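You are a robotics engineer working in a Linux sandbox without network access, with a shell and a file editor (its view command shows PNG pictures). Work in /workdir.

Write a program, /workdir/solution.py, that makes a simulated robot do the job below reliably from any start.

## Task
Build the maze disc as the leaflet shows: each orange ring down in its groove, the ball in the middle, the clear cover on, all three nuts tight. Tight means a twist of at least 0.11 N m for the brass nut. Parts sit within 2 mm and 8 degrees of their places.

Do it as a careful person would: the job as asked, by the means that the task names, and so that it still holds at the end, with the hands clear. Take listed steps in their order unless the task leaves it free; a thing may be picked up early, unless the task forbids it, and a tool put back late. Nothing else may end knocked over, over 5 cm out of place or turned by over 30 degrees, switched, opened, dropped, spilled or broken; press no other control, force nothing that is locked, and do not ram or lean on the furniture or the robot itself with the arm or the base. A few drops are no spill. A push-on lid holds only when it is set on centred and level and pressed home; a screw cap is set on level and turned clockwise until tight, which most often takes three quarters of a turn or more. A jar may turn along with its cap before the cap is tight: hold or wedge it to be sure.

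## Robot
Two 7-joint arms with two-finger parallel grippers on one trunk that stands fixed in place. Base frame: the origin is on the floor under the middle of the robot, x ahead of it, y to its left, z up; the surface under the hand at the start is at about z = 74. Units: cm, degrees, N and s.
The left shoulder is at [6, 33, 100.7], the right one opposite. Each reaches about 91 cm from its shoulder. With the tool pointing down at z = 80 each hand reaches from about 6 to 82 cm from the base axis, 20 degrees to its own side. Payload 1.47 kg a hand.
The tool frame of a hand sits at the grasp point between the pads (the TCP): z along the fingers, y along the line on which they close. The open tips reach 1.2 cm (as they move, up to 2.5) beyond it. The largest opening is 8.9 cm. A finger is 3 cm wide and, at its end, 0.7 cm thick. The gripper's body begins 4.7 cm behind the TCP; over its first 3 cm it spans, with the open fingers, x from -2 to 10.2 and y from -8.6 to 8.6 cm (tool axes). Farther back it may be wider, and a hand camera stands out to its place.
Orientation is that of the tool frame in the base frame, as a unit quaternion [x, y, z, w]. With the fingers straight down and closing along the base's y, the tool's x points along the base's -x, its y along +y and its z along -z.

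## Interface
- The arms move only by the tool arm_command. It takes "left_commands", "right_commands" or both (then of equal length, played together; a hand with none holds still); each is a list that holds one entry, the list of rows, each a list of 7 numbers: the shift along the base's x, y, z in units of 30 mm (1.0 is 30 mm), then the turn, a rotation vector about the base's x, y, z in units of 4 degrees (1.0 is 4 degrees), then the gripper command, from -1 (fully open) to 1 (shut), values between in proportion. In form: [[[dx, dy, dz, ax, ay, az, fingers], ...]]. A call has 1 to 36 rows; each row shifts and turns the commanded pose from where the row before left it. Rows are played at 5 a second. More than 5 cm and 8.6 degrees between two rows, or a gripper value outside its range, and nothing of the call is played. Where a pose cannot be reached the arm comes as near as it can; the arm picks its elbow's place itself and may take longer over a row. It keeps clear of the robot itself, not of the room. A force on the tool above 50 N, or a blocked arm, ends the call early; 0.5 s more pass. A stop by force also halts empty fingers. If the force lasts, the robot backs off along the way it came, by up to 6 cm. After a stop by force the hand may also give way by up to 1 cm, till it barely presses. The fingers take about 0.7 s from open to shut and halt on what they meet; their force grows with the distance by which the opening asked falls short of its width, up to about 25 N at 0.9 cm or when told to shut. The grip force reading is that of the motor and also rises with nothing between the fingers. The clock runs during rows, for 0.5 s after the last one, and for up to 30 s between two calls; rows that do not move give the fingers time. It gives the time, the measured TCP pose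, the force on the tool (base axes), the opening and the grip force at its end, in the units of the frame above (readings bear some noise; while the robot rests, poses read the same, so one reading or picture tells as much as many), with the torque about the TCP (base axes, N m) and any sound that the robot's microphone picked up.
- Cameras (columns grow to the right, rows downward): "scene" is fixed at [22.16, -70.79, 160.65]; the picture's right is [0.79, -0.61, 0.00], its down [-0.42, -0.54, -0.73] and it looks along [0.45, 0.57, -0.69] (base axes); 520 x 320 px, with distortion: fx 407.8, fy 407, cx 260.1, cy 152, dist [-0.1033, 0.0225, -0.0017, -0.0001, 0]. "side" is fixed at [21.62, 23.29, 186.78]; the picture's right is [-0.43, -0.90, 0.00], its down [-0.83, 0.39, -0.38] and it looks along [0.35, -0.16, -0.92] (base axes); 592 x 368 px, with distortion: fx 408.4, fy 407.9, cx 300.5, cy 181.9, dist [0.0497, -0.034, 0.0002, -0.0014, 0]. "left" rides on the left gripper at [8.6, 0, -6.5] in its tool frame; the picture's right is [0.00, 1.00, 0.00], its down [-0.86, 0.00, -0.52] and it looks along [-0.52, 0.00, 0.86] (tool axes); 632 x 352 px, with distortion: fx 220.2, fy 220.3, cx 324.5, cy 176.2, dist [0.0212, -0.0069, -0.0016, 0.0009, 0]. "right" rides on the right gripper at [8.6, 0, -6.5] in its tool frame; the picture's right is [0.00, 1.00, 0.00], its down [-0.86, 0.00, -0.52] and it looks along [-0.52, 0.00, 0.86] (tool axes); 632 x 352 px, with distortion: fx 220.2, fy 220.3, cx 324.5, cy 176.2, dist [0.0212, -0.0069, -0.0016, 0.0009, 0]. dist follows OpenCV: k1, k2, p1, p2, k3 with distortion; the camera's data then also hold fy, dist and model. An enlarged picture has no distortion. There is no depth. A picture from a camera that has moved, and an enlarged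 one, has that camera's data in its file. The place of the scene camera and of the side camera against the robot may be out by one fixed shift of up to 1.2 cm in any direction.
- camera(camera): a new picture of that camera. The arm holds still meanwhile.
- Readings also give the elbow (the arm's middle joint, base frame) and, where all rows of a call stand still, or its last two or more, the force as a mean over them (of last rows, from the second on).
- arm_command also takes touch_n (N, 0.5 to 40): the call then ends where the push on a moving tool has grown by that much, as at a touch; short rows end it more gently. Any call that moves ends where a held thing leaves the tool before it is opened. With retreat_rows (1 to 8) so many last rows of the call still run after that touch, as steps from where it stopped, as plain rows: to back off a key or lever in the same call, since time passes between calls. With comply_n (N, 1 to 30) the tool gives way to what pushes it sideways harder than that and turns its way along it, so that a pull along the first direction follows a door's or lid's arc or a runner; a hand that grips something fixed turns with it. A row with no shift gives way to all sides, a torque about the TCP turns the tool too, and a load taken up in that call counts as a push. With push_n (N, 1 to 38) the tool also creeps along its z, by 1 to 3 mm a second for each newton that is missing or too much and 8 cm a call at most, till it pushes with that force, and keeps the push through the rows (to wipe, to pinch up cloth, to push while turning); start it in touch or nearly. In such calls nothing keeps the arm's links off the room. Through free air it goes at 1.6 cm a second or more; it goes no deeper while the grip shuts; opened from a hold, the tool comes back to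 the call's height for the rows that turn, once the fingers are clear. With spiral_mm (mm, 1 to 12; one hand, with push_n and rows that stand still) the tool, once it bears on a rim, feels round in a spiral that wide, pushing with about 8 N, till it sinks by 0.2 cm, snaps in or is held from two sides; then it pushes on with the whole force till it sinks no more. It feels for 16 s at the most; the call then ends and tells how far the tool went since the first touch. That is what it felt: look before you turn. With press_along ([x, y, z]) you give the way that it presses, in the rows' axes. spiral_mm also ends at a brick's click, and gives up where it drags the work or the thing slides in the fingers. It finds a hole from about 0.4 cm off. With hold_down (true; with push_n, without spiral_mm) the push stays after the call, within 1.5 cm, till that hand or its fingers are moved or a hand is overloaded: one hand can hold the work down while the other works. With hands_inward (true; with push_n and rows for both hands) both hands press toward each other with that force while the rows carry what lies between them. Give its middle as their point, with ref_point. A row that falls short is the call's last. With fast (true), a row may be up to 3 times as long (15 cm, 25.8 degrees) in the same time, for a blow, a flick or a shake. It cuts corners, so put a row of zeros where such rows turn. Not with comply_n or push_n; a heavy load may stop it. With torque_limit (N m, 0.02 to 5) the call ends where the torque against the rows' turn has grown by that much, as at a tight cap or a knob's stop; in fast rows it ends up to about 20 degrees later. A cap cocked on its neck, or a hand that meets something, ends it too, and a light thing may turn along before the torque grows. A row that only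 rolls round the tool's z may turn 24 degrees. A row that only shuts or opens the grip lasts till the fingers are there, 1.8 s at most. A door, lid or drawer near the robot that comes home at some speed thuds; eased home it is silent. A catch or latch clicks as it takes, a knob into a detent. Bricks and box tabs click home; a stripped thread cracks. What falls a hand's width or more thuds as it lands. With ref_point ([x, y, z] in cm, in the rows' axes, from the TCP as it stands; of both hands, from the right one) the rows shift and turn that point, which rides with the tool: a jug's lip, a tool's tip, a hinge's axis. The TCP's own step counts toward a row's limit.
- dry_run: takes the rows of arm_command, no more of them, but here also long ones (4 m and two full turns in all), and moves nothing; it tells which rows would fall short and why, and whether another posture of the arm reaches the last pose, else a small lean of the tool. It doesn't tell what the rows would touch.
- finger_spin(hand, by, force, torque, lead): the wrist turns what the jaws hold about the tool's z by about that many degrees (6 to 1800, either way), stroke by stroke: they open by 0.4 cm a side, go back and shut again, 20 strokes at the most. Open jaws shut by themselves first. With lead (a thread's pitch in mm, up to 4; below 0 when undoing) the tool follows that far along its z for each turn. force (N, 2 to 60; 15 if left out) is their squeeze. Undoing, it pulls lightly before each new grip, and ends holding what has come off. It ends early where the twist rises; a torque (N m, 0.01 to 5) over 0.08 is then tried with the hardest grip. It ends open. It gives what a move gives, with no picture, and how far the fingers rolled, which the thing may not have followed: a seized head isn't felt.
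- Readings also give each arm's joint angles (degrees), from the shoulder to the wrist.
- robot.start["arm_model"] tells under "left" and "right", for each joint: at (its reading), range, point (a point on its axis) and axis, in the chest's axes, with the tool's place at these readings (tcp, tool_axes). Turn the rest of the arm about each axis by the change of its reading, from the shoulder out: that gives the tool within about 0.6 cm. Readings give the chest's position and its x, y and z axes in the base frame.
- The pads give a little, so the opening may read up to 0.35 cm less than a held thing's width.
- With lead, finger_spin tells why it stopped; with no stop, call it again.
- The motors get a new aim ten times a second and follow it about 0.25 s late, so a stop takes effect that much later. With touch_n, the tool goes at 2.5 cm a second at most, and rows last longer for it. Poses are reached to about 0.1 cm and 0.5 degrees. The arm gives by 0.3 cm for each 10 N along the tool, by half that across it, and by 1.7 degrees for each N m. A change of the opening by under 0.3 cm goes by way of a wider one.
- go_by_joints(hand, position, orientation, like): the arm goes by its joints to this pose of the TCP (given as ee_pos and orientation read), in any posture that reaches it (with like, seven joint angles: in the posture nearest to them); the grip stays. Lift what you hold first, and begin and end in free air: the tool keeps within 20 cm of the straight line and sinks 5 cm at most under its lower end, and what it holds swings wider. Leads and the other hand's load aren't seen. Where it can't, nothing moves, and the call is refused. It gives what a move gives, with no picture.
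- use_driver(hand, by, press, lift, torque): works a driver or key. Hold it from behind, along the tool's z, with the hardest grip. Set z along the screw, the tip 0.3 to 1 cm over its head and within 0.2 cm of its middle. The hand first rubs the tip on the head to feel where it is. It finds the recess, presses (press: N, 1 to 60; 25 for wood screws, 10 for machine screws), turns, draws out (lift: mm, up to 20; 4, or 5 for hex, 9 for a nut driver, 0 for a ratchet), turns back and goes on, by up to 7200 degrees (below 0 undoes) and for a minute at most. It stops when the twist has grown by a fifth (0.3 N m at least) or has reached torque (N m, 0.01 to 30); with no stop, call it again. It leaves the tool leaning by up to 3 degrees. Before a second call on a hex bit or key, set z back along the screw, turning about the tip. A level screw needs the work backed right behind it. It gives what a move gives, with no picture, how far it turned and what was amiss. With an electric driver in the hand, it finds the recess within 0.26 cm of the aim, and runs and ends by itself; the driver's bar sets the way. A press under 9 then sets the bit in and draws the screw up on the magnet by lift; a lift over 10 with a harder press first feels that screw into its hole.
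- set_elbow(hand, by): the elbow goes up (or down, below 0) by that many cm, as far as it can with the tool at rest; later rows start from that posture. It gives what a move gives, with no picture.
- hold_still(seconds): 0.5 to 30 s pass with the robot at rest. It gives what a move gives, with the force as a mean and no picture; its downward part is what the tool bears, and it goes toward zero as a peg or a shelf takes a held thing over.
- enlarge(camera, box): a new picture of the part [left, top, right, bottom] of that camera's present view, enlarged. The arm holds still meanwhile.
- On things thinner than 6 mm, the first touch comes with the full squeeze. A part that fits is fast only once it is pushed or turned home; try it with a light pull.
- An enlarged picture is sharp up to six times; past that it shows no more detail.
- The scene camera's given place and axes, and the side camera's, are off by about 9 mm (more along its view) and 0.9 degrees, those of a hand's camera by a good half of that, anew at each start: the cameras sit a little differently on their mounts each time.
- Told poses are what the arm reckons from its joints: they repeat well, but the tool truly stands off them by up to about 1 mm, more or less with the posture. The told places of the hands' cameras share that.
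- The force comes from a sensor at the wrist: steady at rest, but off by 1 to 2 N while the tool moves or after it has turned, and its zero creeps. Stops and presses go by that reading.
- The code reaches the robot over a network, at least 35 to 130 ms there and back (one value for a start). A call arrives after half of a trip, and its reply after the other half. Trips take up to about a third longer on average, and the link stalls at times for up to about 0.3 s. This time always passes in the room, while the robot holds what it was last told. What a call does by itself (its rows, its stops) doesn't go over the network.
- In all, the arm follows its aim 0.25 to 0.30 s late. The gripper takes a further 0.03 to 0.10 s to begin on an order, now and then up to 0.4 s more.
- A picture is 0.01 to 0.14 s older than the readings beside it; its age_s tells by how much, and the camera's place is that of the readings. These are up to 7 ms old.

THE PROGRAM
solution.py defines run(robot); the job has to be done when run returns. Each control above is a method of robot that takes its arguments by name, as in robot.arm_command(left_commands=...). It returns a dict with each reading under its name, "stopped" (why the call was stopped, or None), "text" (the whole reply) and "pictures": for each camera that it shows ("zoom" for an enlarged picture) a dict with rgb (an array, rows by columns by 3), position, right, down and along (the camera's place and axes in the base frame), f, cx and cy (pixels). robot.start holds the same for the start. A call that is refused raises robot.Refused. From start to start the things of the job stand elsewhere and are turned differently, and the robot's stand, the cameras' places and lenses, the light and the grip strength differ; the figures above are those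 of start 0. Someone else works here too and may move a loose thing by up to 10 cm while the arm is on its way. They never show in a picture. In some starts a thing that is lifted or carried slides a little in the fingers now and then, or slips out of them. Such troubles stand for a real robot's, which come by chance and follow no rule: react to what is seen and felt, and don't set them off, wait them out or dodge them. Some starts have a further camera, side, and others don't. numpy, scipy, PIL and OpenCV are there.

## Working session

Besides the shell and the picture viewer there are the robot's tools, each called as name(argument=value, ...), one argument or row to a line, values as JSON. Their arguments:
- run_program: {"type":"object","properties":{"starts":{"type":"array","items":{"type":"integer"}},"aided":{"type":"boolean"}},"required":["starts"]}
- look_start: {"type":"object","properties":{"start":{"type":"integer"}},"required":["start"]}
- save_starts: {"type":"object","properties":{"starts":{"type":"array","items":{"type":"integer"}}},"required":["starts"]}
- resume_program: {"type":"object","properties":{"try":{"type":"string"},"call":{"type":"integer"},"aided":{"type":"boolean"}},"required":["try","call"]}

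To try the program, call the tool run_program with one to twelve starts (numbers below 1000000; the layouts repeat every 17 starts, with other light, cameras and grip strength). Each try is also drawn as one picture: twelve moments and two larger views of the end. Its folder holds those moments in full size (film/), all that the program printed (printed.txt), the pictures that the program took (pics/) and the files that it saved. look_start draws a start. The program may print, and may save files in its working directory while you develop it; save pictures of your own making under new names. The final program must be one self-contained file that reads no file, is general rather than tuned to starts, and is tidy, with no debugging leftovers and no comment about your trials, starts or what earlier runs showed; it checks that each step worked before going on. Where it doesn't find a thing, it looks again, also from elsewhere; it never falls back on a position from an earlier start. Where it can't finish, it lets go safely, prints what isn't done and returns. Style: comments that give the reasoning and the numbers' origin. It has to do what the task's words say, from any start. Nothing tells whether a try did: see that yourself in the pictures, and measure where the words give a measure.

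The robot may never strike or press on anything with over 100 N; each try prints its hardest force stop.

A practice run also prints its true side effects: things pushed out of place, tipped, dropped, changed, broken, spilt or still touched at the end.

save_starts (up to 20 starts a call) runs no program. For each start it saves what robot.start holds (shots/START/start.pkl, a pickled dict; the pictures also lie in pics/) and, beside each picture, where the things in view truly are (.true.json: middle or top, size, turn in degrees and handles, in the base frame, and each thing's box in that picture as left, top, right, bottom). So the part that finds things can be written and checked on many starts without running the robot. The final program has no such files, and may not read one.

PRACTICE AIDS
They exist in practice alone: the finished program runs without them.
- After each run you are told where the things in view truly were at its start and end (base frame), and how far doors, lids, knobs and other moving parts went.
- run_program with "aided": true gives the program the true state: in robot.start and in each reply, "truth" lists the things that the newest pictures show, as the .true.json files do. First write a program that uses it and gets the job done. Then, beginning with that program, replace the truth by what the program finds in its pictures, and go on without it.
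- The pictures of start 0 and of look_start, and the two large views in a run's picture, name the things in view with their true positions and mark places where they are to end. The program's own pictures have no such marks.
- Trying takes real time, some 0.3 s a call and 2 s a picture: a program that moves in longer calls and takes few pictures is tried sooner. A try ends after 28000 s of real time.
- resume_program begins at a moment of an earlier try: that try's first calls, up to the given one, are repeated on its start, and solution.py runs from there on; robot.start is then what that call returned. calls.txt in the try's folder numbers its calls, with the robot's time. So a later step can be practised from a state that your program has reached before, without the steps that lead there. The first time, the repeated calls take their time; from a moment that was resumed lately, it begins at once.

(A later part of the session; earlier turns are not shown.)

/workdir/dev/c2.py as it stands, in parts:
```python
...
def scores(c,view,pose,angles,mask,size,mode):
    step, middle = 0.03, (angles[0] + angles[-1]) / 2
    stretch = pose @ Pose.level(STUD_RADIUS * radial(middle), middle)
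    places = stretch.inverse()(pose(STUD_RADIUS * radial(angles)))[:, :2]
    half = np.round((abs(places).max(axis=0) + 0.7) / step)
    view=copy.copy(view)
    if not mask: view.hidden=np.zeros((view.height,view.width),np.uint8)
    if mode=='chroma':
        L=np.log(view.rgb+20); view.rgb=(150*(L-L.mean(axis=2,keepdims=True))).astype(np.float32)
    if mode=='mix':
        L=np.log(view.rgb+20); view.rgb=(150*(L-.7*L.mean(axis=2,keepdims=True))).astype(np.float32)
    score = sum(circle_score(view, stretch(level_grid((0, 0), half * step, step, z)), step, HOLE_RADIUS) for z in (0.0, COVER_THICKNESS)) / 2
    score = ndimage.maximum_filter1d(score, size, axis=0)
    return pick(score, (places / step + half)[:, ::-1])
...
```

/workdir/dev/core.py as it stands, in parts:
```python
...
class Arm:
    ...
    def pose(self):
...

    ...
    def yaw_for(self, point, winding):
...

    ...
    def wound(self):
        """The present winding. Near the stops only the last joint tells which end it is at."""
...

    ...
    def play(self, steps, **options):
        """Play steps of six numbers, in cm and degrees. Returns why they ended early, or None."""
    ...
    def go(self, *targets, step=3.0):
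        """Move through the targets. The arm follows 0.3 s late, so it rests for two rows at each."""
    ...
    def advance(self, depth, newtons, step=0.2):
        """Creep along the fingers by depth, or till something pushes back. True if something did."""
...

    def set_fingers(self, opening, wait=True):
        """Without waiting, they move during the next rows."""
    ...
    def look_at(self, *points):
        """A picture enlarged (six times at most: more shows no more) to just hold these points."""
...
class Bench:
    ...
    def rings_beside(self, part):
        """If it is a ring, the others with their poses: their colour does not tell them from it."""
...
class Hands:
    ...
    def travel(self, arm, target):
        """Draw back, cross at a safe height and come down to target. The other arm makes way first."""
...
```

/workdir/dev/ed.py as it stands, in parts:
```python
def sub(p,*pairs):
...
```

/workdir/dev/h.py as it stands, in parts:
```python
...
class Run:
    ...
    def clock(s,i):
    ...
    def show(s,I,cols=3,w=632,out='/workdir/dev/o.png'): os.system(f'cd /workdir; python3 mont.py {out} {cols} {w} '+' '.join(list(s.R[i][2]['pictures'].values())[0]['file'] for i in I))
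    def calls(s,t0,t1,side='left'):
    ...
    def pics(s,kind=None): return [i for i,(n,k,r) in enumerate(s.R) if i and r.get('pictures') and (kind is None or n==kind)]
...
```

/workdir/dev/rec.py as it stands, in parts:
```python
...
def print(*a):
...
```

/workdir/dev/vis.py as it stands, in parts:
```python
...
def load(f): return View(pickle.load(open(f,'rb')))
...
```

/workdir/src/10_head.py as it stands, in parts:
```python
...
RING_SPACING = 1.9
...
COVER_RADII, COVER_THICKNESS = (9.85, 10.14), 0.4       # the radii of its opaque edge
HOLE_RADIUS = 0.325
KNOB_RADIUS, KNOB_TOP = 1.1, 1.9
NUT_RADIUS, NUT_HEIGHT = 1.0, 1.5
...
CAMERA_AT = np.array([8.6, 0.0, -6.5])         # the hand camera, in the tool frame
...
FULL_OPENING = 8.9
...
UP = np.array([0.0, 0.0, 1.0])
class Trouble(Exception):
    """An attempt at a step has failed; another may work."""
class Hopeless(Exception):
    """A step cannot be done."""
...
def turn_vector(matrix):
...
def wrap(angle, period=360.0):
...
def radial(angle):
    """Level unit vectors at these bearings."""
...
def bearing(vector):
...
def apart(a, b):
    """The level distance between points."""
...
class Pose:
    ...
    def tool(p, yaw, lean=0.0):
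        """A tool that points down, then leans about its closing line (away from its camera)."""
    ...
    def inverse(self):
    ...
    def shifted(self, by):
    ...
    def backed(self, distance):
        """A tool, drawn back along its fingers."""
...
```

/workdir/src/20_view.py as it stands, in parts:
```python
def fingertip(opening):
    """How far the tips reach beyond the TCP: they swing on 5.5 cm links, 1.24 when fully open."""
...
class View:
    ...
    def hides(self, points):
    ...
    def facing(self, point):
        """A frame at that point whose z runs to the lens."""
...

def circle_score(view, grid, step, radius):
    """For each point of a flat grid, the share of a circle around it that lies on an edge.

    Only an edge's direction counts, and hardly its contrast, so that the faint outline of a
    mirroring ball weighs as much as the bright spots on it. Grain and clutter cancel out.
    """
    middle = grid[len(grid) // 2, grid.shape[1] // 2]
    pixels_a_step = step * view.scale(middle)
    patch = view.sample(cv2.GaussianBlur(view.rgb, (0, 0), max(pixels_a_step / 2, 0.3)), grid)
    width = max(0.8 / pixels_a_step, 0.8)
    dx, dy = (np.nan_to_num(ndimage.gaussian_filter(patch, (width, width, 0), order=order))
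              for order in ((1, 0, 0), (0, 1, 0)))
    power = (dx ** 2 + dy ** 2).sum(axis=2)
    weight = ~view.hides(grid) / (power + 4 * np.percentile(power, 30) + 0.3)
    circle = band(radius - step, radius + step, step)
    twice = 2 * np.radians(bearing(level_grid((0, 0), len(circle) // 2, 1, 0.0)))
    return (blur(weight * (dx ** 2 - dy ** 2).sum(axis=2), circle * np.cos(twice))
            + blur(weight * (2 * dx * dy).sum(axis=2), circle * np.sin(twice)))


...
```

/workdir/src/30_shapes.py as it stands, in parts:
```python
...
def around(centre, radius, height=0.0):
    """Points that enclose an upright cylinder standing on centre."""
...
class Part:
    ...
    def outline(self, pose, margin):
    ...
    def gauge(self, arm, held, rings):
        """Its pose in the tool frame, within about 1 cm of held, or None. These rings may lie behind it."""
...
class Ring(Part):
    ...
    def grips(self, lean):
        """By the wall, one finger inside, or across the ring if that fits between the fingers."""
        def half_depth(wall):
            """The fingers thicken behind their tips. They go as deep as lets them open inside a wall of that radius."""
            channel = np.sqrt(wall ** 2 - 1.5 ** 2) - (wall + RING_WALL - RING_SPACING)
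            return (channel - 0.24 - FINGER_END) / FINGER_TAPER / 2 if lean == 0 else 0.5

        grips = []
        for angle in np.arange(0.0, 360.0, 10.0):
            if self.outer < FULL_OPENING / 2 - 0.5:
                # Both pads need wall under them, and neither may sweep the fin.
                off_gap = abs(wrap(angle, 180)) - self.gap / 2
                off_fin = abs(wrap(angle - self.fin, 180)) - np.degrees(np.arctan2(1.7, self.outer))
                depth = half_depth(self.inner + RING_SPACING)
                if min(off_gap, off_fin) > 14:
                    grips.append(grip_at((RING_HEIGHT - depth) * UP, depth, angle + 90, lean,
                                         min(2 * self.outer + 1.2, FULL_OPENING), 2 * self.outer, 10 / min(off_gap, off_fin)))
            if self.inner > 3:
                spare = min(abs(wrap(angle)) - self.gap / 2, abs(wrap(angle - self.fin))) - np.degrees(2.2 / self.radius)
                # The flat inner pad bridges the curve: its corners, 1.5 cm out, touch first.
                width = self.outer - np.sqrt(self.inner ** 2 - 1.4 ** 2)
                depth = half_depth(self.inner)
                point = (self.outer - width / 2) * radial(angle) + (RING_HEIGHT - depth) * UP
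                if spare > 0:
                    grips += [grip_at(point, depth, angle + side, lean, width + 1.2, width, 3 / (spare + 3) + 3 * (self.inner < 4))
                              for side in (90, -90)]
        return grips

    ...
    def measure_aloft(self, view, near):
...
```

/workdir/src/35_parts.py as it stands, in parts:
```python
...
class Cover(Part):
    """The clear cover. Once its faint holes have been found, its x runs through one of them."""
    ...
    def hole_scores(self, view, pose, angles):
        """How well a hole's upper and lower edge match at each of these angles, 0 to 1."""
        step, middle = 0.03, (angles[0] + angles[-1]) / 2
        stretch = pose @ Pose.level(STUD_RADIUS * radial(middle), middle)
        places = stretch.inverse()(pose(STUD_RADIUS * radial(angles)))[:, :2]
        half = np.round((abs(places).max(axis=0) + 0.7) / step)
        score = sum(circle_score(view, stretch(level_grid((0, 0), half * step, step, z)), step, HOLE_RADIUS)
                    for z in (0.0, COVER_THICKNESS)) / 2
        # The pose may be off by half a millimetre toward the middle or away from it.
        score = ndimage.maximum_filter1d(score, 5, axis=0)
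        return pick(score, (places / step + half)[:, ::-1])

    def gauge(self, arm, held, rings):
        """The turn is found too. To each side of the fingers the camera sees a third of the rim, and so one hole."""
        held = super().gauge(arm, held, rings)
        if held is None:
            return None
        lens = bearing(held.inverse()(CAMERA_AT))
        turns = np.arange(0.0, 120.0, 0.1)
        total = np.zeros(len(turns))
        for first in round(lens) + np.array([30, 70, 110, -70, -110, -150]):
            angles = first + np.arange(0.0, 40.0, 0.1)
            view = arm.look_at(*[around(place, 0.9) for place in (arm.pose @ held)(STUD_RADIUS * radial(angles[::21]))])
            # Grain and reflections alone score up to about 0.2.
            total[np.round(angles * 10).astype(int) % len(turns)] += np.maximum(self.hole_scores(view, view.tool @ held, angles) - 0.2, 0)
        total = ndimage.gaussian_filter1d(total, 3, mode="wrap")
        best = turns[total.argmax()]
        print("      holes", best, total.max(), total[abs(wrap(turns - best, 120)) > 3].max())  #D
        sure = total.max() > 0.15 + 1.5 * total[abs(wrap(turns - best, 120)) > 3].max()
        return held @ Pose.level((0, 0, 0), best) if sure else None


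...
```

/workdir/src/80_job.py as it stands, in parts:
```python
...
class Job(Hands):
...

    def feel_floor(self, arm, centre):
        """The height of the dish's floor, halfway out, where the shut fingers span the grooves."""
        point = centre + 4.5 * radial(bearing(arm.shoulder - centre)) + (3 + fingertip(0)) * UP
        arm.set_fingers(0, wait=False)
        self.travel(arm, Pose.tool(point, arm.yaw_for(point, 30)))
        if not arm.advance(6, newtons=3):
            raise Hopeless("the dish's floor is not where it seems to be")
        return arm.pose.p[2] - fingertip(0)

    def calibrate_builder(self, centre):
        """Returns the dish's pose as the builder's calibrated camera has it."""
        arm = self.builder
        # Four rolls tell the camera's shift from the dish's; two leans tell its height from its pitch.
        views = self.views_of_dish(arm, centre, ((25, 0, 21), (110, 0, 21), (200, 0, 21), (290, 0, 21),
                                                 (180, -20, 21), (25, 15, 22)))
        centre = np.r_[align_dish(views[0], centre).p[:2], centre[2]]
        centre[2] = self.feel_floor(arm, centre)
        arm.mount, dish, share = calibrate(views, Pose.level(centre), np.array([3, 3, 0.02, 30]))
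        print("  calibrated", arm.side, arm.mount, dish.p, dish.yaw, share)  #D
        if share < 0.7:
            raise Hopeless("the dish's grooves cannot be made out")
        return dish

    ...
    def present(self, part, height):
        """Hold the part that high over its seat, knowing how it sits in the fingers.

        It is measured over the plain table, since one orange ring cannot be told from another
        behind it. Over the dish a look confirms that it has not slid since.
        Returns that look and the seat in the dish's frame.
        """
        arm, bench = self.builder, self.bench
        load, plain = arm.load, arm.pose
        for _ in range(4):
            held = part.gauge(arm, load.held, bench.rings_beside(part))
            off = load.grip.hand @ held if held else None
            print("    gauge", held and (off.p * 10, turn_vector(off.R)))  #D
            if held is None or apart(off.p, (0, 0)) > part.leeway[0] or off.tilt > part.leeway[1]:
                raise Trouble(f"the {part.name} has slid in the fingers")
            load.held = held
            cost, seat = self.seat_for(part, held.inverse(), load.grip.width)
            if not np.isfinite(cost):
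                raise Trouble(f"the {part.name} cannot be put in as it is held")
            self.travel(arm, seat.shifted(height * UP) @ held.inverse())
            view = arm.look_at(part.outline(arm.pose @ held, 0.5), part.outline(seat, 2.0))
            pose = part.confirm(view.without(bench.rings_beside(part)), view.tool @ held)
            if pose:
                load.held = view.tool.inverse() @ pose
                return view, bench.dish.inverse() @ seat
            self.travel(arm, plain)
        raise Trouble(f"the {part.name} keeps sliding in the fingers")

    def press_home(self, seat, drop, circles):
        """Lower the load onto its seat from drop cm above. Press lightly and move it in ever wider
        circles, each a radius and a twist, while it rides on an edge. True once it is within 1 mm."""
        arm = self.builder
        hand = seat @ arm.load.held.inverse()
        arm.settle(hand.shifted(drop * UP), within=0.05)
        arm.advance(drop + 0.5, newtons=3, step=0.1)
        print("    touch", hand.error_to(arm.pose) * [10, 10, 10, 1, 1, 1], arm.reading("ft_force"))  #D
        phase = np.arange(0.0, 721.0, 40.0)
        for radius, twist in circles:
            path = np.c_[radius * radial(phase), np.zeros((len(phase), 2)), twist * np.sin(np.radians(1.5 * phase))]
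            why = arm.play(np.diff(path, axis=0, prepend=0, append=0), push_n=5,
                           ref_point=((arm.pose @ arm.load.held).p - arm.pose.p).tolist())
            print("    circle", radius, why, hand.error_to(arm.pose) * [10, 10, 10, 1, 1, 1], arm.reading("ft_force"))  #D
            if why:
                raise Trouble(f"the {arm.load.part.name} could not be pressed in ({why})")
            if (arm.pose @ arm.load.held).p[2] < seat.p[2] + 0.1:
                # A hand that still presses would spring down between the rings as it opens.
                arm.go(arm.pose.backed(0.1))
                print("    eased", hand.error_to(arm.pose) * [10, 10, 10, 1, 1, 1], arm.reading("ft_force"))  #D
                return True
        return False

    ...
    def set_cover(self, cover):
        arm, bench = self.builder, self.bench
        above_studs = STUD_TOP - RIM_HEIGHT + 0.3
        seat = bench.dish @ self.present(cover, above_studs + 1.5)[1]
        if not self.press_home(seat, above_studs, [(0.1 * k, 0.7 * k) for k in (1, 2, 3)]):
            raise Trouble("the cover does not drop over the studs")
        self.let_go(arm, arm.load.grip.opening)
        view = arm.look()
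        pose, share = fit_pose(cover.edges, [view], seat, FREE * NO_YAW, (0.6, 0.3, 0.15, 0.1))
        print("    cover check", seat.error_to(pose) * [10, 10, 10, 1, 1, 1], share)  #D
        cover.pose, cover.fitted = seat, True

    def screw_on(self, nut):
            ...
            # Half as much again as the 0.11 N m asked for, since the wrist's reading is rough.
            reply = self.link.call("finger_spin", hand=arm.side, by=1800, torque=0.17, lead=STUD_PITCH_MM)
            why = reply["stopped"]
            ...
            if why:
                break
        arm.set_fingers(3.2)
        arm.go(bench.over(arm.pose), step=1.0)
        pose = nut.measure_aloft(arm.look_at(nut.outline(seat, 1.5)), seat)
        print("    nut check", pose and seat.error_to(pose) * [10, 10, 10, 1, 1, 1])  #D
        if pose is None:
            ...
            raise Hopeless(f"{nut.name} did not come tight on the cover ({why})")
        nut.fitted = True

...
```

```bash
cd /workdir && for s in 63 65 67; do echo "== $s"; grep -v "settle\|share\|identify" runs/014_start$s/log.txt | grep -B11 -A9 "not down" | cut -c1-140; done
```

```text
== 63
  take small ring left at [44.48 -8.01 76.71] lean 0 winding 285 slack 16.2 t=342.3
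    look (array([44.54, -7.97, 74.04]), np.float64(-61.5), np.float64(0.1), array([0.61, 0.34, 0.83])) [ 48.7  26.2  -2.2 104.7   1.2  49.4 
    grip False 7.36 7.4 27.4 [ 0.37  0.17 -0.31]
    gauge (array([ 0.12, -0.58,  0.07]), array([-0.69, -0.3 , -0.08]))
    confirm 0.9693877551020408 1.382229625229733
    dish [-0.16  0.05  0.2  -0.01  0.03 -0.29] 0.9764705882352941
    touch [-0.37  0.04 -0.32  0.21 -0.02  0.16] [-0.1, -0.3, 0.7]
    circle 0.05 None [ 0.73 -0.16 -0.42  0.19  0.14  0.16] [-0.2, 0.6, 4.6]
    eased [ 0.63 -0.16 -0.42  0.12  0.05  0.16] [0.2, 0.2, 3.2]
    check largest ring [-0.06  0.15 -0.19] [ 0.28  0.23 -0.29] 0.26 0.91
    check large ring [ 1.24 -1.64 -0.62] [-8.59 -2.1  -1.72] 7.66 0.24
The large ring is not down in its groove.
    check small ring [-0.07  0.46 -0.29] [-0.01 -0.33  0.53] -0.09 0.73
FITTED small ring t=392.7
  take large ring left at [55.78 10.52 79.33] lean 0 winding 132 slack 15.5 t=395.5
    look (array([59.76, 11.91, 75.54]), np.float64(-161.3), np.float64(0.4), array([-5.66,  0.78,  4.36])) [  5.4  28.8  18.2 101.5  -1.6  5
  take large ring left at [59.91 17.21 79.01] lean 0 winding 195 slack 16.1 t=400.0
    look (array([59.75, 11.93, 75.59]), np.float64(-161.4), np.float64(0.0), array([-0.14,  0.26,  0.58])) [ 14.7  26.4   2.  104.4  -1.2  4
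    grip False 0.6 0.5920063897804342 27.2 [0.19 0.07 0.32]
    gauge (array([ 0.37, -0.13, -0.22]), array([ 0.28, -0.53, -0.36]))
    confirm 0.9252873563218391 0.2698197162399523
== 65
  take small ring left at [46.49 70.05 76.67] lean 0 winding 272 slack 17.6 t=335.2
    look (array([46.41, 69.98, 73.98]), np.float64(14.6), np.float64(0.0), array([-0.77, -0.72,  0.61])) [-29.4  24.7 -14.2 108.    7.9  48.
    grip False 7.34 7.4 25.6 [-0.61 -0.29  0.49]
    gauge (array([-0.09, -0.21,  0.76]), array([-0.15, -0.09, -0.3 ]))
    confirm 0.9893617021276596 1.3612117062237896
    dish [-0.92 -0.37 -0.03 -0.01  0.   -0.26] 0.9882005899705014
    touch [ 0.29 -0.16 -0.5   0.18  0.06  0.13] [0.1, -0.1, 0.5]
    circle 0.05 None [ 0.69  0.04 -0.5   0.02  0.04 -0.03] [-1.8, 0.7, 4.3]
    eased [ 0.69 -0.06 -0.5   0.02  0.04  0.05] [-0.8, 0.2, 2.7]
    check largest ring [-0.39 -0.07 -0.59] [ 0.31 -0.2   0.11] -0.12 0.85
    check large ring [0.95 1.23 2.61] [-2.17 -0.73  0.73] 4.75 0.24
The large ring is not down in its groove.
    check small ring [-0.35  0.06 -0.82] [0.07 0.17 0.54] -0.7 0.75
FITTED small ring t=382.1
  take large ring left at [55.73 20.19 79.06] lean 0 winding 125 slack 20.4 t=384.7
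    look (array([60.93, 21.72, 75.47]), np.float64(15.7), np.float64(0.0), array([ 3.54, -2.71,  0.88])) [ 20.9  19.2  -7.9 115.4   6.4  47.
  take large ring left at [63.12 26.55 78.95] lean 0 winding 162 slack 14.9 t=388.6
    look (array([60.94, 21.65, 75.49]), np.float64(15.7), np.float64(0.2), array([ 0.03, -0.67,  0.15])) [ 22.3  29.7 -18.2 100.9  11.3  51.
    grip False 0.54 0.5920063897804342 24.9 [ 0.18  0.7  -0.03]
    gauge (array([ 0.24, -0.5 , -0.24]), array([-0.36,  0.2 ,  1.06]))
    confirm 0.9324324324324325 0.5205909842312053
== 67
  take small ring left at [62.47 58.07 76.62] lean 0 winding 277 slack 10.7 t=283.6
    look (array([62.61, 58.13, 73.92]), np.float64(1.3), np.float64(0.0), array([1.35, 0.54, 0.44])) [-10.3  37.7 -17.6  88.   13.   56.2  8
    grip False 7.35 7.4 28.0 [0.4  0.08 0.19]
    gauge (array([ 0.45, -0.26,  0.44]), array([-0.23,  0.15, -0.14]))
    confirm 0.9494949494949495 1.5596982225067548
    dish [-0.05 -0.2   0.17  0.01  0.01 -0.26] 0.9844236760124611
    touch [ 0.2   0.01 -0.19  0.08  0.17  0.17] [0.3, 0.3, 0.5]
    circle 0.05 None [ 0.6   0.21 -0.19 -0.07 -0.01 -0.15] [-1.6, 1.1, 4.6]
    eased [ 0.6   0.11 -0.19 -0.07 -0.01  0.01] [-0.6, 0.3, 2.8]
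    check largest ring [ 0.51  0.05 -0.  ] [0.22 0.21 0.1 ] 0.38 0.9
    check large ring [ 1.27 -2.    1.52] [-0.4  -4.32  1.41] 5.58 0.26
The large ring is not down in its groove.
    check small ring [-0.27 -0.01 -0.54] [-0.18 -0.34  0.55] -0.3 0.81
FITTED small ring t=327.0
  take large ring left at [64.87  9.59 78.97] lean 0 winding 263 slack 10.2 t=329.7
    look (array([59.89, 12.19, 75.46]), np.float64(-160.8), np.float64(0.6), array([-3.94,  3.23,  2.34])) [ 38.4  39.  -23.4  87.7  22.1  5
  take large ring left at [61.81 17.16 78.9 ] lean 0 winding 175 slack 14.2 t=341.8
    look (array([59.88, 12.14, 75.46]), np.float64(-161.0), np.float64(0.1), array([-0.08, -0.52, -0.02])) [ 26.2  30.7 -12.4  98.4   8.4  5
    grip False 0.57 0.5920063897804342 26.9 [ 0.04 -0.12  0.16]
    gauge (array([-0.04, -0.01, -0.66]), array([-0.15,  0.07,  0.03]))
    confirm 0.4879518072289157 5.369677180821773
```

```bash
cd /workdir/dev && python3 - <<'EOF'
from h import *
r=Run('014_start63'); r.calls(372,393)
I=[i for i in r.pics() if 360<r.clock(i)<401]; print(I); r.show(I,cols=4,w=474)
EOF
```

```text
177 arm_co 373.6 10 1.0 {'touch_n': 3} [60.39, 11.99, 77.86] 7.36 28.0 [-0.1, -0.3, 0.7]  stopped in row 8 (left hand): the force on the tool changed by as much
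178 arm_co 378.2 20 1.0 {'push_n': 5} [60.5, 11.97, 77.85] 7.36 28.0 [-0.2, 0.6, 4.6]  
179 arm_co 379.2 2 1.0  [60.49, 11.97, 77.85] 7.36 27.9 [0.2, 0.2, 3.2]  
180 arm_co 380.6 3 -0.75  [60.37, 11.96, 77.66] 7.72 0.1 [-0.4, -0.2, 1.7]  
181 arm_co 382.6 7 -0.75  [60.35, 12.08, 83.46] 7.68 0.1 [-0.2, -0.2, -0.2]  
182 arm_co 386.4 16 -1.0  [60.78, 11.92, 86.17] 8.88 0.2 [0.7, 0.0, 0.0]  
183 enlarge
184 enlarge
185 enlarge
186 arm_co 392.7 26 -1.0  [60.08, 11.95, 86.18] 8.88 0.1 [-3.6, -1.1, -2.2]  
187 enlarge
188 enlarge
189 enlarge
[172, 183, 184, 185, 187, 188, 189, 193]
```

View /workdir/dev/o.png

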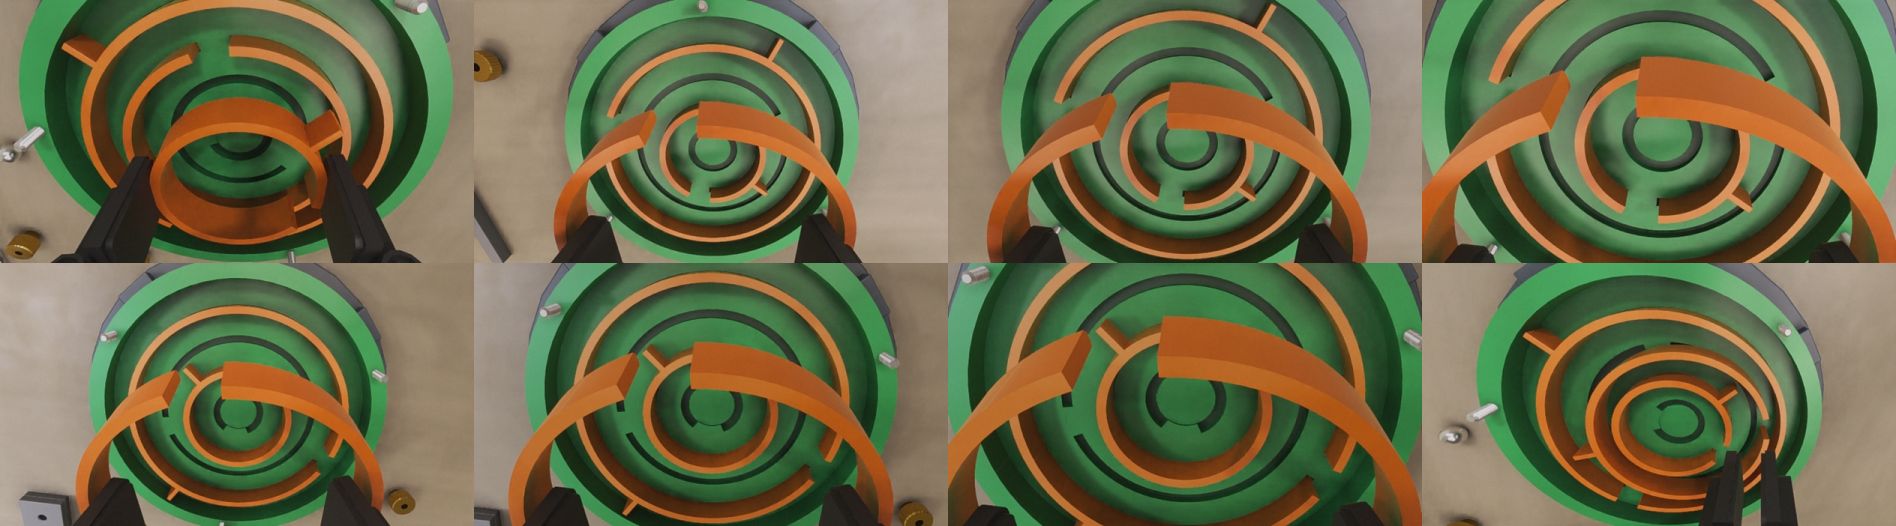

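```bash
cd /workdir/dev && python3 - <<'EOF'
from h import *
for st in range(63,71):
    r=Run(f'014_start{st}'); out=[]
    for i,(n,k,x) in enumerate(r.R[:-3]):
        if 'push_n' in k and 'push_n' not in r.R[i+1][1] and 'spiral_mm' not in k:
            s='left' if 'left_commands' in k else 'right'
            z=[r.R[i+j][2][s+'_ee_pos'][2] for j in range(3)]
            f=r.R[i+2][1][s+'_commands'][0][-1][6]
            out.append('%.0f/%.0f %.2f:%.2f'%((z[1]-z[0])*100,(z[2]-z[0])*100,(1-f)*4.45,r.R[i+2][2][s+'_finger_gap']))
    print(st,' | '.join(out))
EOF
```

```text
63 0/3 0.94:0.96 | 0/-14 0.99:0.96 | 0/-19 7.80:7.72 | 0/-9 0.99:0.92 | 0/-13 4.00:4.04 | 0/1 4.20:4.20
64 0/-20 0.94:0.95 | 0/-14 0.99:1.01 | 0/-13 7.80:7.76 | 7/8 4.00:4.03 | -1/-1 4.20:4.20
65 0/-18 0.94:0.92 | 0/-20 0.99:0.95 | 0/-13 7.80:7.68 | 1/2 0.99:0.99 | 0/-18 4.00:3.94 | 1/-9 4.20:4.22
66 1/0 0.94:0.95 | 0/-16 0.99:0.95 | 0/0 7.80:7.83 | 0/-20 4.00:3.91 | 1/-1 4.20:4.14
67 0/-16 0.94:0.97 | 1/0 0.99:1.01 | 0/-12 7.80:7.69 | 0/5 0.99:0.92 | 0/-18 4.00:3.97 | 0/-10 4.20:4.20
68 0/-24 0.94:0.96 | 0/2 0.99:0.96 | 0/-22 7.80:7.81 | 0/-18 4.00:4.03
69 0/-33 0.94:0.96 | 0/2 0.99:0.96 | 0/-11 7.80:7.85 | 0/-13 4.00:4.03 | -1/-10 4.20:4.20
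70 0/-9 0.94:0.96 | 1/-14 0.99:1.01 | 0/0 7.80:7.85 | 1/-9 4.00:3.96
```

```bash
cd /workdir && for s in 64 66 68; do echo "== $s"; grep -v "settle\|share" runs/014_start$s/log.txt | grep -B4 -A5 "left the tool" | cut -c1-150; done; echo; grep -v "settle\|share" runs/014_start67/log.txt | grep -B3 -A4 "did not close" | cut -c1-150;  grep -v "settle\|share" runs/014_start68/log.txt | grep -B3 -A4 "did not close" | cut -c1-150
```

```text
== 64
  take smallest ring left at [46.57 -5.99 77.8 ] lean 0 winding 217 slack 16.2 t=425.2
    look (array([46.72, -5.95, 74.03]), np.float64(-26.2), np.float64(0.0), array([1.53, 0.31, 0.11])) [ 33.4  26.7  12.  104.2  -7.3  50.   42.1]
    grip False 3.56 3.6 22.7 [-0.3  -0.35 -0.52]
    gauge (array([-0.96,  0.1 , -0.34]), array([0.07, 0.63, 0.4 ]))
Trying again: the left hand did not get to its aim (stopped in row 11 (left hand): the held thing left the tool; the commanded pose is now the measure
    identify smallest ring [53.18  6.1  74.02] (array([53.4 ,  6.28, 74.03]), np.float64(-1.3), np.float64(0.0))
  take smallest ring left at [53.4   6.28 77.8 ] lean 0 winding 228 slack 18.0 t=460.3
    look (array([53.33,  6.36, 74.03]), np.float64(-1.3), np.float64(0.0), array([-0.73,  0.83,  0.09])) [ 20.9  23.3   9.3 109.3  -5.4  47.7  51.7]
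    grip False 3.56 3.6 23.1 [ 0.15  0.33 -0.72]
    gauge (array([-0.41,  0.22, -0.49]), array([-0.18,  0.64,  0.18]))
== 66
  take large ring right at [ 69.14 -27.79  77.6 ] lean 0 winding 134 slack 9.1 t=220.9
    look (array([ 73.3 , -31.14,  74.12]), np.float64(20.8), np.float64(0.0), array([ 0.57,  0.25, -0.01])) [ 13.5  40.2 -11.9  82.5   9.1  58.6 -51.1
    grip False 0.57 0.5920063897804342 27.0 [ 0.38 -0.52  0.18]
  put down large ring [46.57 -5.97 74.06] 53
Trying again: the right hand did not get to its aim (stopped in row 1 (right hand): the held thing left the tool; the commanded pose is now the measur
    identify large ring [ 72.21 -30.54  74.06] (array([ 72.25, -30.43,  74.11]), np.float64(19.9), np.float64(0.0))
  take large ring right at [ 68.19 -27.01  77.59] lean 0 winding 136 slack 10.0 t=251.7
    look (array([ 72.36, -30.39,  74.13]), np.float64(20.1), np.float64(0.0), array([1.16, 0.4 , 0.16])) [ 15.8  38.4 -13.7  86.   10.4  56.7 -51. ]
    grip False 0.57 0.5920063897804342 27.2 [ 0.6   0.18 -0.32]
  put down large ring [46.57 -5.97 74.06] 52
== 68
FITTED large ring t=331.4
  take small ring left at [73.82 38.97 76.75] lean 0 winding 175 slack 4.4 t=333.8
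    look (array([73.78, 38.94, 74.03]), np.float64(140.1), np.float64(0.0), array([-0.36, -0.24,  0.29])) [  0.9  51.2 -10.   63.5   8.5  65.8  -8.7]
    grip False 7.33 7.4 27.4 [ 0.   -0.16  0.64]
Trying again: the left hand did not get to its aim (stopped in row 6 (left hand): the held thing left the tool; the commanded pose is now the measured
    identify small ring [74.03 38.98 73.96] (array([73.97, 39.02, 74.01]), np.float64(139.9), np.float64(0.0))
  take small ring left at [73.97 39.02 76.75] lean 0 winding 175 slack 4.2 t=360.7
    look (array([73.97, 39.01, 74.01]), np.float64(139.9), np.float64(0.0), array([-0.05, -0.14,  0.02])) [-0.5 52.1 -8.3 61.8  7.5 66.7 -8.8]
    grip False 7.33 7.4 27.5 [0.08 0.16 0.54]
    gauge (array([ 0.25, -0.33, -0.14]), array([-2.51,  3.11, -0.47]))

  take smallest ring left at [46.47 -5.93 77.65] lean 0 winding 309 slack 16.3 t=458.3
    look (array([46.47, -6.09, 73.88]), np.float64(65.3), np.float64(0.0), array([-0.05, -1.59,  0.09])) [ 29.3  27.   16.6 104.6  -9.8  49.9 135.1]
    grip False 0.0 3.6 22.1 [-0.4   0.05 -0.18]
Trying again: the fingers did not close on the smallest ring.
  take smallest ring left at [46.47 -6.09 77.65] lean 0 winding 139 slack 16.2 t=487.5
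    look (array([51.18, -8.7 , 73.89]), np.float64(65.1), np.float64(0.0), array([ 47.13, -26.12,   0.2 ])) [  3.8  36.5  47.5 102.6 -32.3  55.6 -19.8
  take smallest ring left at [51.18 -8.7  77.65] lean 0 winding 138 slack 11.0 t=493.4
    look (array([51.17, -8.65, 73.88]), np.float64(65.1), np.float64(0.0), array([-0.15,  0.51,  0.07])) [ 35.4  36.3   9.3  89.1  -6.8  55.3 -38. ]
  take large ring right at [ 69.77 -42.06  77.5 ] lean 0 winding 210 slack 8.1 t=206.0
    look (array([ 73.1 , -37.9 ,  74.01]), np.float64(-8.7), np.float64(0.0), array([ 0.37,  0.03, -0.03])) [-3.2 42.1 -6.8 78.9  5.1 59.2 27.7]
    grip False 0.0 0.5920063897804342 22.8 [ 0.3  -0.27 -0.54]
Trying again: the fingers did not close on the large ring.
  take large ring right at [ 70.34 -33.37  77.44] lean 0 winding 148 slack 8.1 t=237.3
    look (array([ 78.79, -30.27,  73.99]), np.float64(-8.9), np.float64(0.0), array([56.84, 76.39,  0.38])) [  6.2  41.8  -9.   79.5   6.8  59.  -35.4
  take large ring right at [ 74.79 -33.75  77.44] lean 0 winding 228 slack 3.7 t=253.6
    look (array([ 78.8 , -30.28,  73.99]), np.float64(-9.0), np.float64(0.0), array([ 0.17, -0.16,  0.3 ])) [-1.5 52.9  1.6 59.7 -1.4 67.3 49. ]
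```

```bash
cd /workdir && cat > dev/e8.py <<'EOF'
from ed import sub
sub('20_view.py',
 ('def circle_score(view, grid, step, radius):','def circle_score(view, grid, step, radius, masked=True):'),
 ('weight = ~view.hides(grid) / (power','weight = ~(view.hides(grid) & masked) / (power'))
sub('30_shapes.py',
 ('depth = half_depth(self.inner + RING_SPACING)\n','# Two fingers that touch the next ring would wedge it, so this grip keeps more play.\n                depth = min(half_depth(self.inner + RING_SPACING), 0.36 if lean == 0 else 0.5)\n'))
sub('35_parts.py',
 ('''step, HOLE_RADIUS)
                    for z''','''step, HOLE_RADIUS, masked=False)
                    for z'''),
 ('''        # The pose may be off by half a millimetre toward the middle or away from it.
        score = ndimage.maximum_filter1d(score, 5, axis=0)
''','''        # The pose may be off by a millimetre toward the middle or away from it, and by half that along the rim.
        score = ndimage.maximum_filter(score, (9, 3))
'''),
 ('score up to about 0.2.','score up to about 0.15.'),
 ('angles) - 0.2, 0)','angles) - 0.15, 0)'),
 ('total.max() > 0.15 + 1.5 *','total.max() > 0.08 + 1.5 *'))
sub('10_head.py',('HOLE_RADIUS = 0.325','HOLE_RADIUS = 0.32'))
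sub('80_job.py',
 (('    def feel_floor(self','    def calibrate_builder'),
'''    def feel(self, point, reach):
        """The height of the surface within reach cm of point, felt with the builder's shut fingers, or None."""
        arm = self.builder
        above = point + (reach + fingertip(0)) * UP
        arm.set_fingers(0, wait=False)
        self.travel(arm, Pose.tool(above, arm.yaw_for(above, np.clip(arm.wound(), 30, 330))))
        return arm.pose.p[2] - fingertip(0) if arm.advance(2 * reach, newtons=3) else None

'''),
 ('''        centre[2] = self.feel_floor(arm, centre)
''','''        # Halfway out, the shut fingers span the grooves.
        floor = self.feel(centre + 4.5 * radial(bearing(arm.shoulder - centre)), 3.0)
        if floor is None:
            raise Hopeless("the dish's floor is not where it seems to be")
        centre[2] = floor
'''),
 ('''        load, plain = arm.load, arm.pose
        for _ in range(4):
            held = part.gauge(arm, load.held, bench.rings_beside(part))
            off = load.grip.hand @ held if held else None
            print("    gauge", held and (off.p * 10, turn_vector(off.R)))  #D
            if held is None or apart(off.p, (0, 0)) > part.leeway[0] or off.tilt > part.leeway[1]:
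''','''        load, plain = arm.load, arm.pose
        for attempt in range(4):
            if attempt:     # each time with something else behind it
                self.travel(arm, plain.shifted(attempt * (2 * UP + 3 * radial(bearing(arm.shoulder - plain.p)))))
            held = part.gauge(arm, load.held, bench.rings_beside(part))
            if held is None:
                continue
            off = load.grip.hand @ held
            print("    gauge", off.p * 10, turn_vector(off.R))  #D
            if apart(off.p, (0, 0)) > part.leeway[0] or off.tilt > part.leeway[1]:
'''),
 ('''            self.travel(arm, plain)
        raise Trouble(f"the {part.name} keeps sliding in the fingers")''','''        raise Trouble(f"it is unclear how the {part.name} sits in the fingers")'''),
 ('''                # A hand that still presses would spring down between the rings as it opens.
                arm.go(arm.pose.backed(0.1))
''','''                # A hand that still pressed would spring down by 2 mm as it opens. A stop by touch eases it.
                arm.advance(0.5, newtons=1.5, step=0.1)
                arm.go(arm.pose.backed(0.12))
'''),
 ('''        cover.pose, cover.fitted = seat, True
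''','''        if share < 0.35 or np.linalg.norm(pose.p - seat.p) > 0.25 or pose.tilt > 1.2:
            raise Trouble("the cover does not lie flat on the dish")
        cover.pose, cover.fitted = seat, True
'''),
 (('''        pose = nut.measure_aloft(arm.look_at(nut.outline(seat, 1.5)), seat)''','        nut.fitted = True'),
'''        top = self.feel(seat.p + NUT_HEIGHT * UP, 1.0)
        print("    nut check", top and (top - seat.p[2] - NUT_HEIGHT) * 10)  #D
        if top is None or top < tip[2] + 0.3:
            nut.missing = True
            raise Trouble(f"{nut.name} is not on its stud")
        if "torque asked" not in (why or "") or top > seat.p[2] + NUT_HEIGHT + 0.15:
            raise Hopeless(f"{nut.name} did not come tight on the cover ({why})")
'''))
EOF
cd dev && python3 e8.py && cd .. && cat > dev/probe.py <<'EOF'


# ===== dev: where is the ball after each step
def _probe(job, label):
    arm, d = job.builder, job.bench.dish
    arm.set_fingers(FULL_OPENING, wait=False)
    for w in (30, 110):
        t = arm.facing(d.p + .4 * UP, 19, w, 12)
        job.travel(arm, t)
        arm.look_at(around(d.p, 3.5, 2))
    print("PROBE", label, job.link.readings["clock"])
def _wrap(name):
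    f = getattr(Job, name)
    def g(self, part):
        f(self, part); _probe(self, part.name)
    setattr(Job, name, g)
for _n in ("drop_ball", "set_cover", "screw_on"): _wrap(_n)
EOF
./mk.sh dev/probe.py; cd dev; sed -i 's/^for mask,size,mode in .*/for mask,size,mode in ():/' c2.py; cat >> c2.py <<'EOF'
out=[]
for st,held,V in data:
    lens=bearing(held.inverse()(CAMERA_AT)); tot=np.zeros(1200)
    for v,first in zip(V,round(lens)+np.array([30,70,110,-70,-110,-150])):
        a=first+np.arange(0,40,.1); tot[np.round(a*10).astype(int)%1200]+=np.maximum(Cover().hole_scores(v,v.tool@held,a)-.15,0)
    tot=ndimage.gaussian_filter1d(tot,3,mode='wrap'); t=np.arange(1200)/10; b=t[tot.argmax()]
    out.append('%.2f/%.2f'%(tot.max(),tot[abs(wrap(t-b,120))>3].max()))
print(*out)
EOF
python3 c2.py
```

```text
0.46/0.13 0.45/0.18 0.52/0.06 0.53/0.06 0.32/0.06 0.50/0.14 0.68/0.08 0.74/0.09 0.71/0.10 0.28/0.08 0.38/0.07 0.57/0.10 0.40/0.17 0.48/0.18
```

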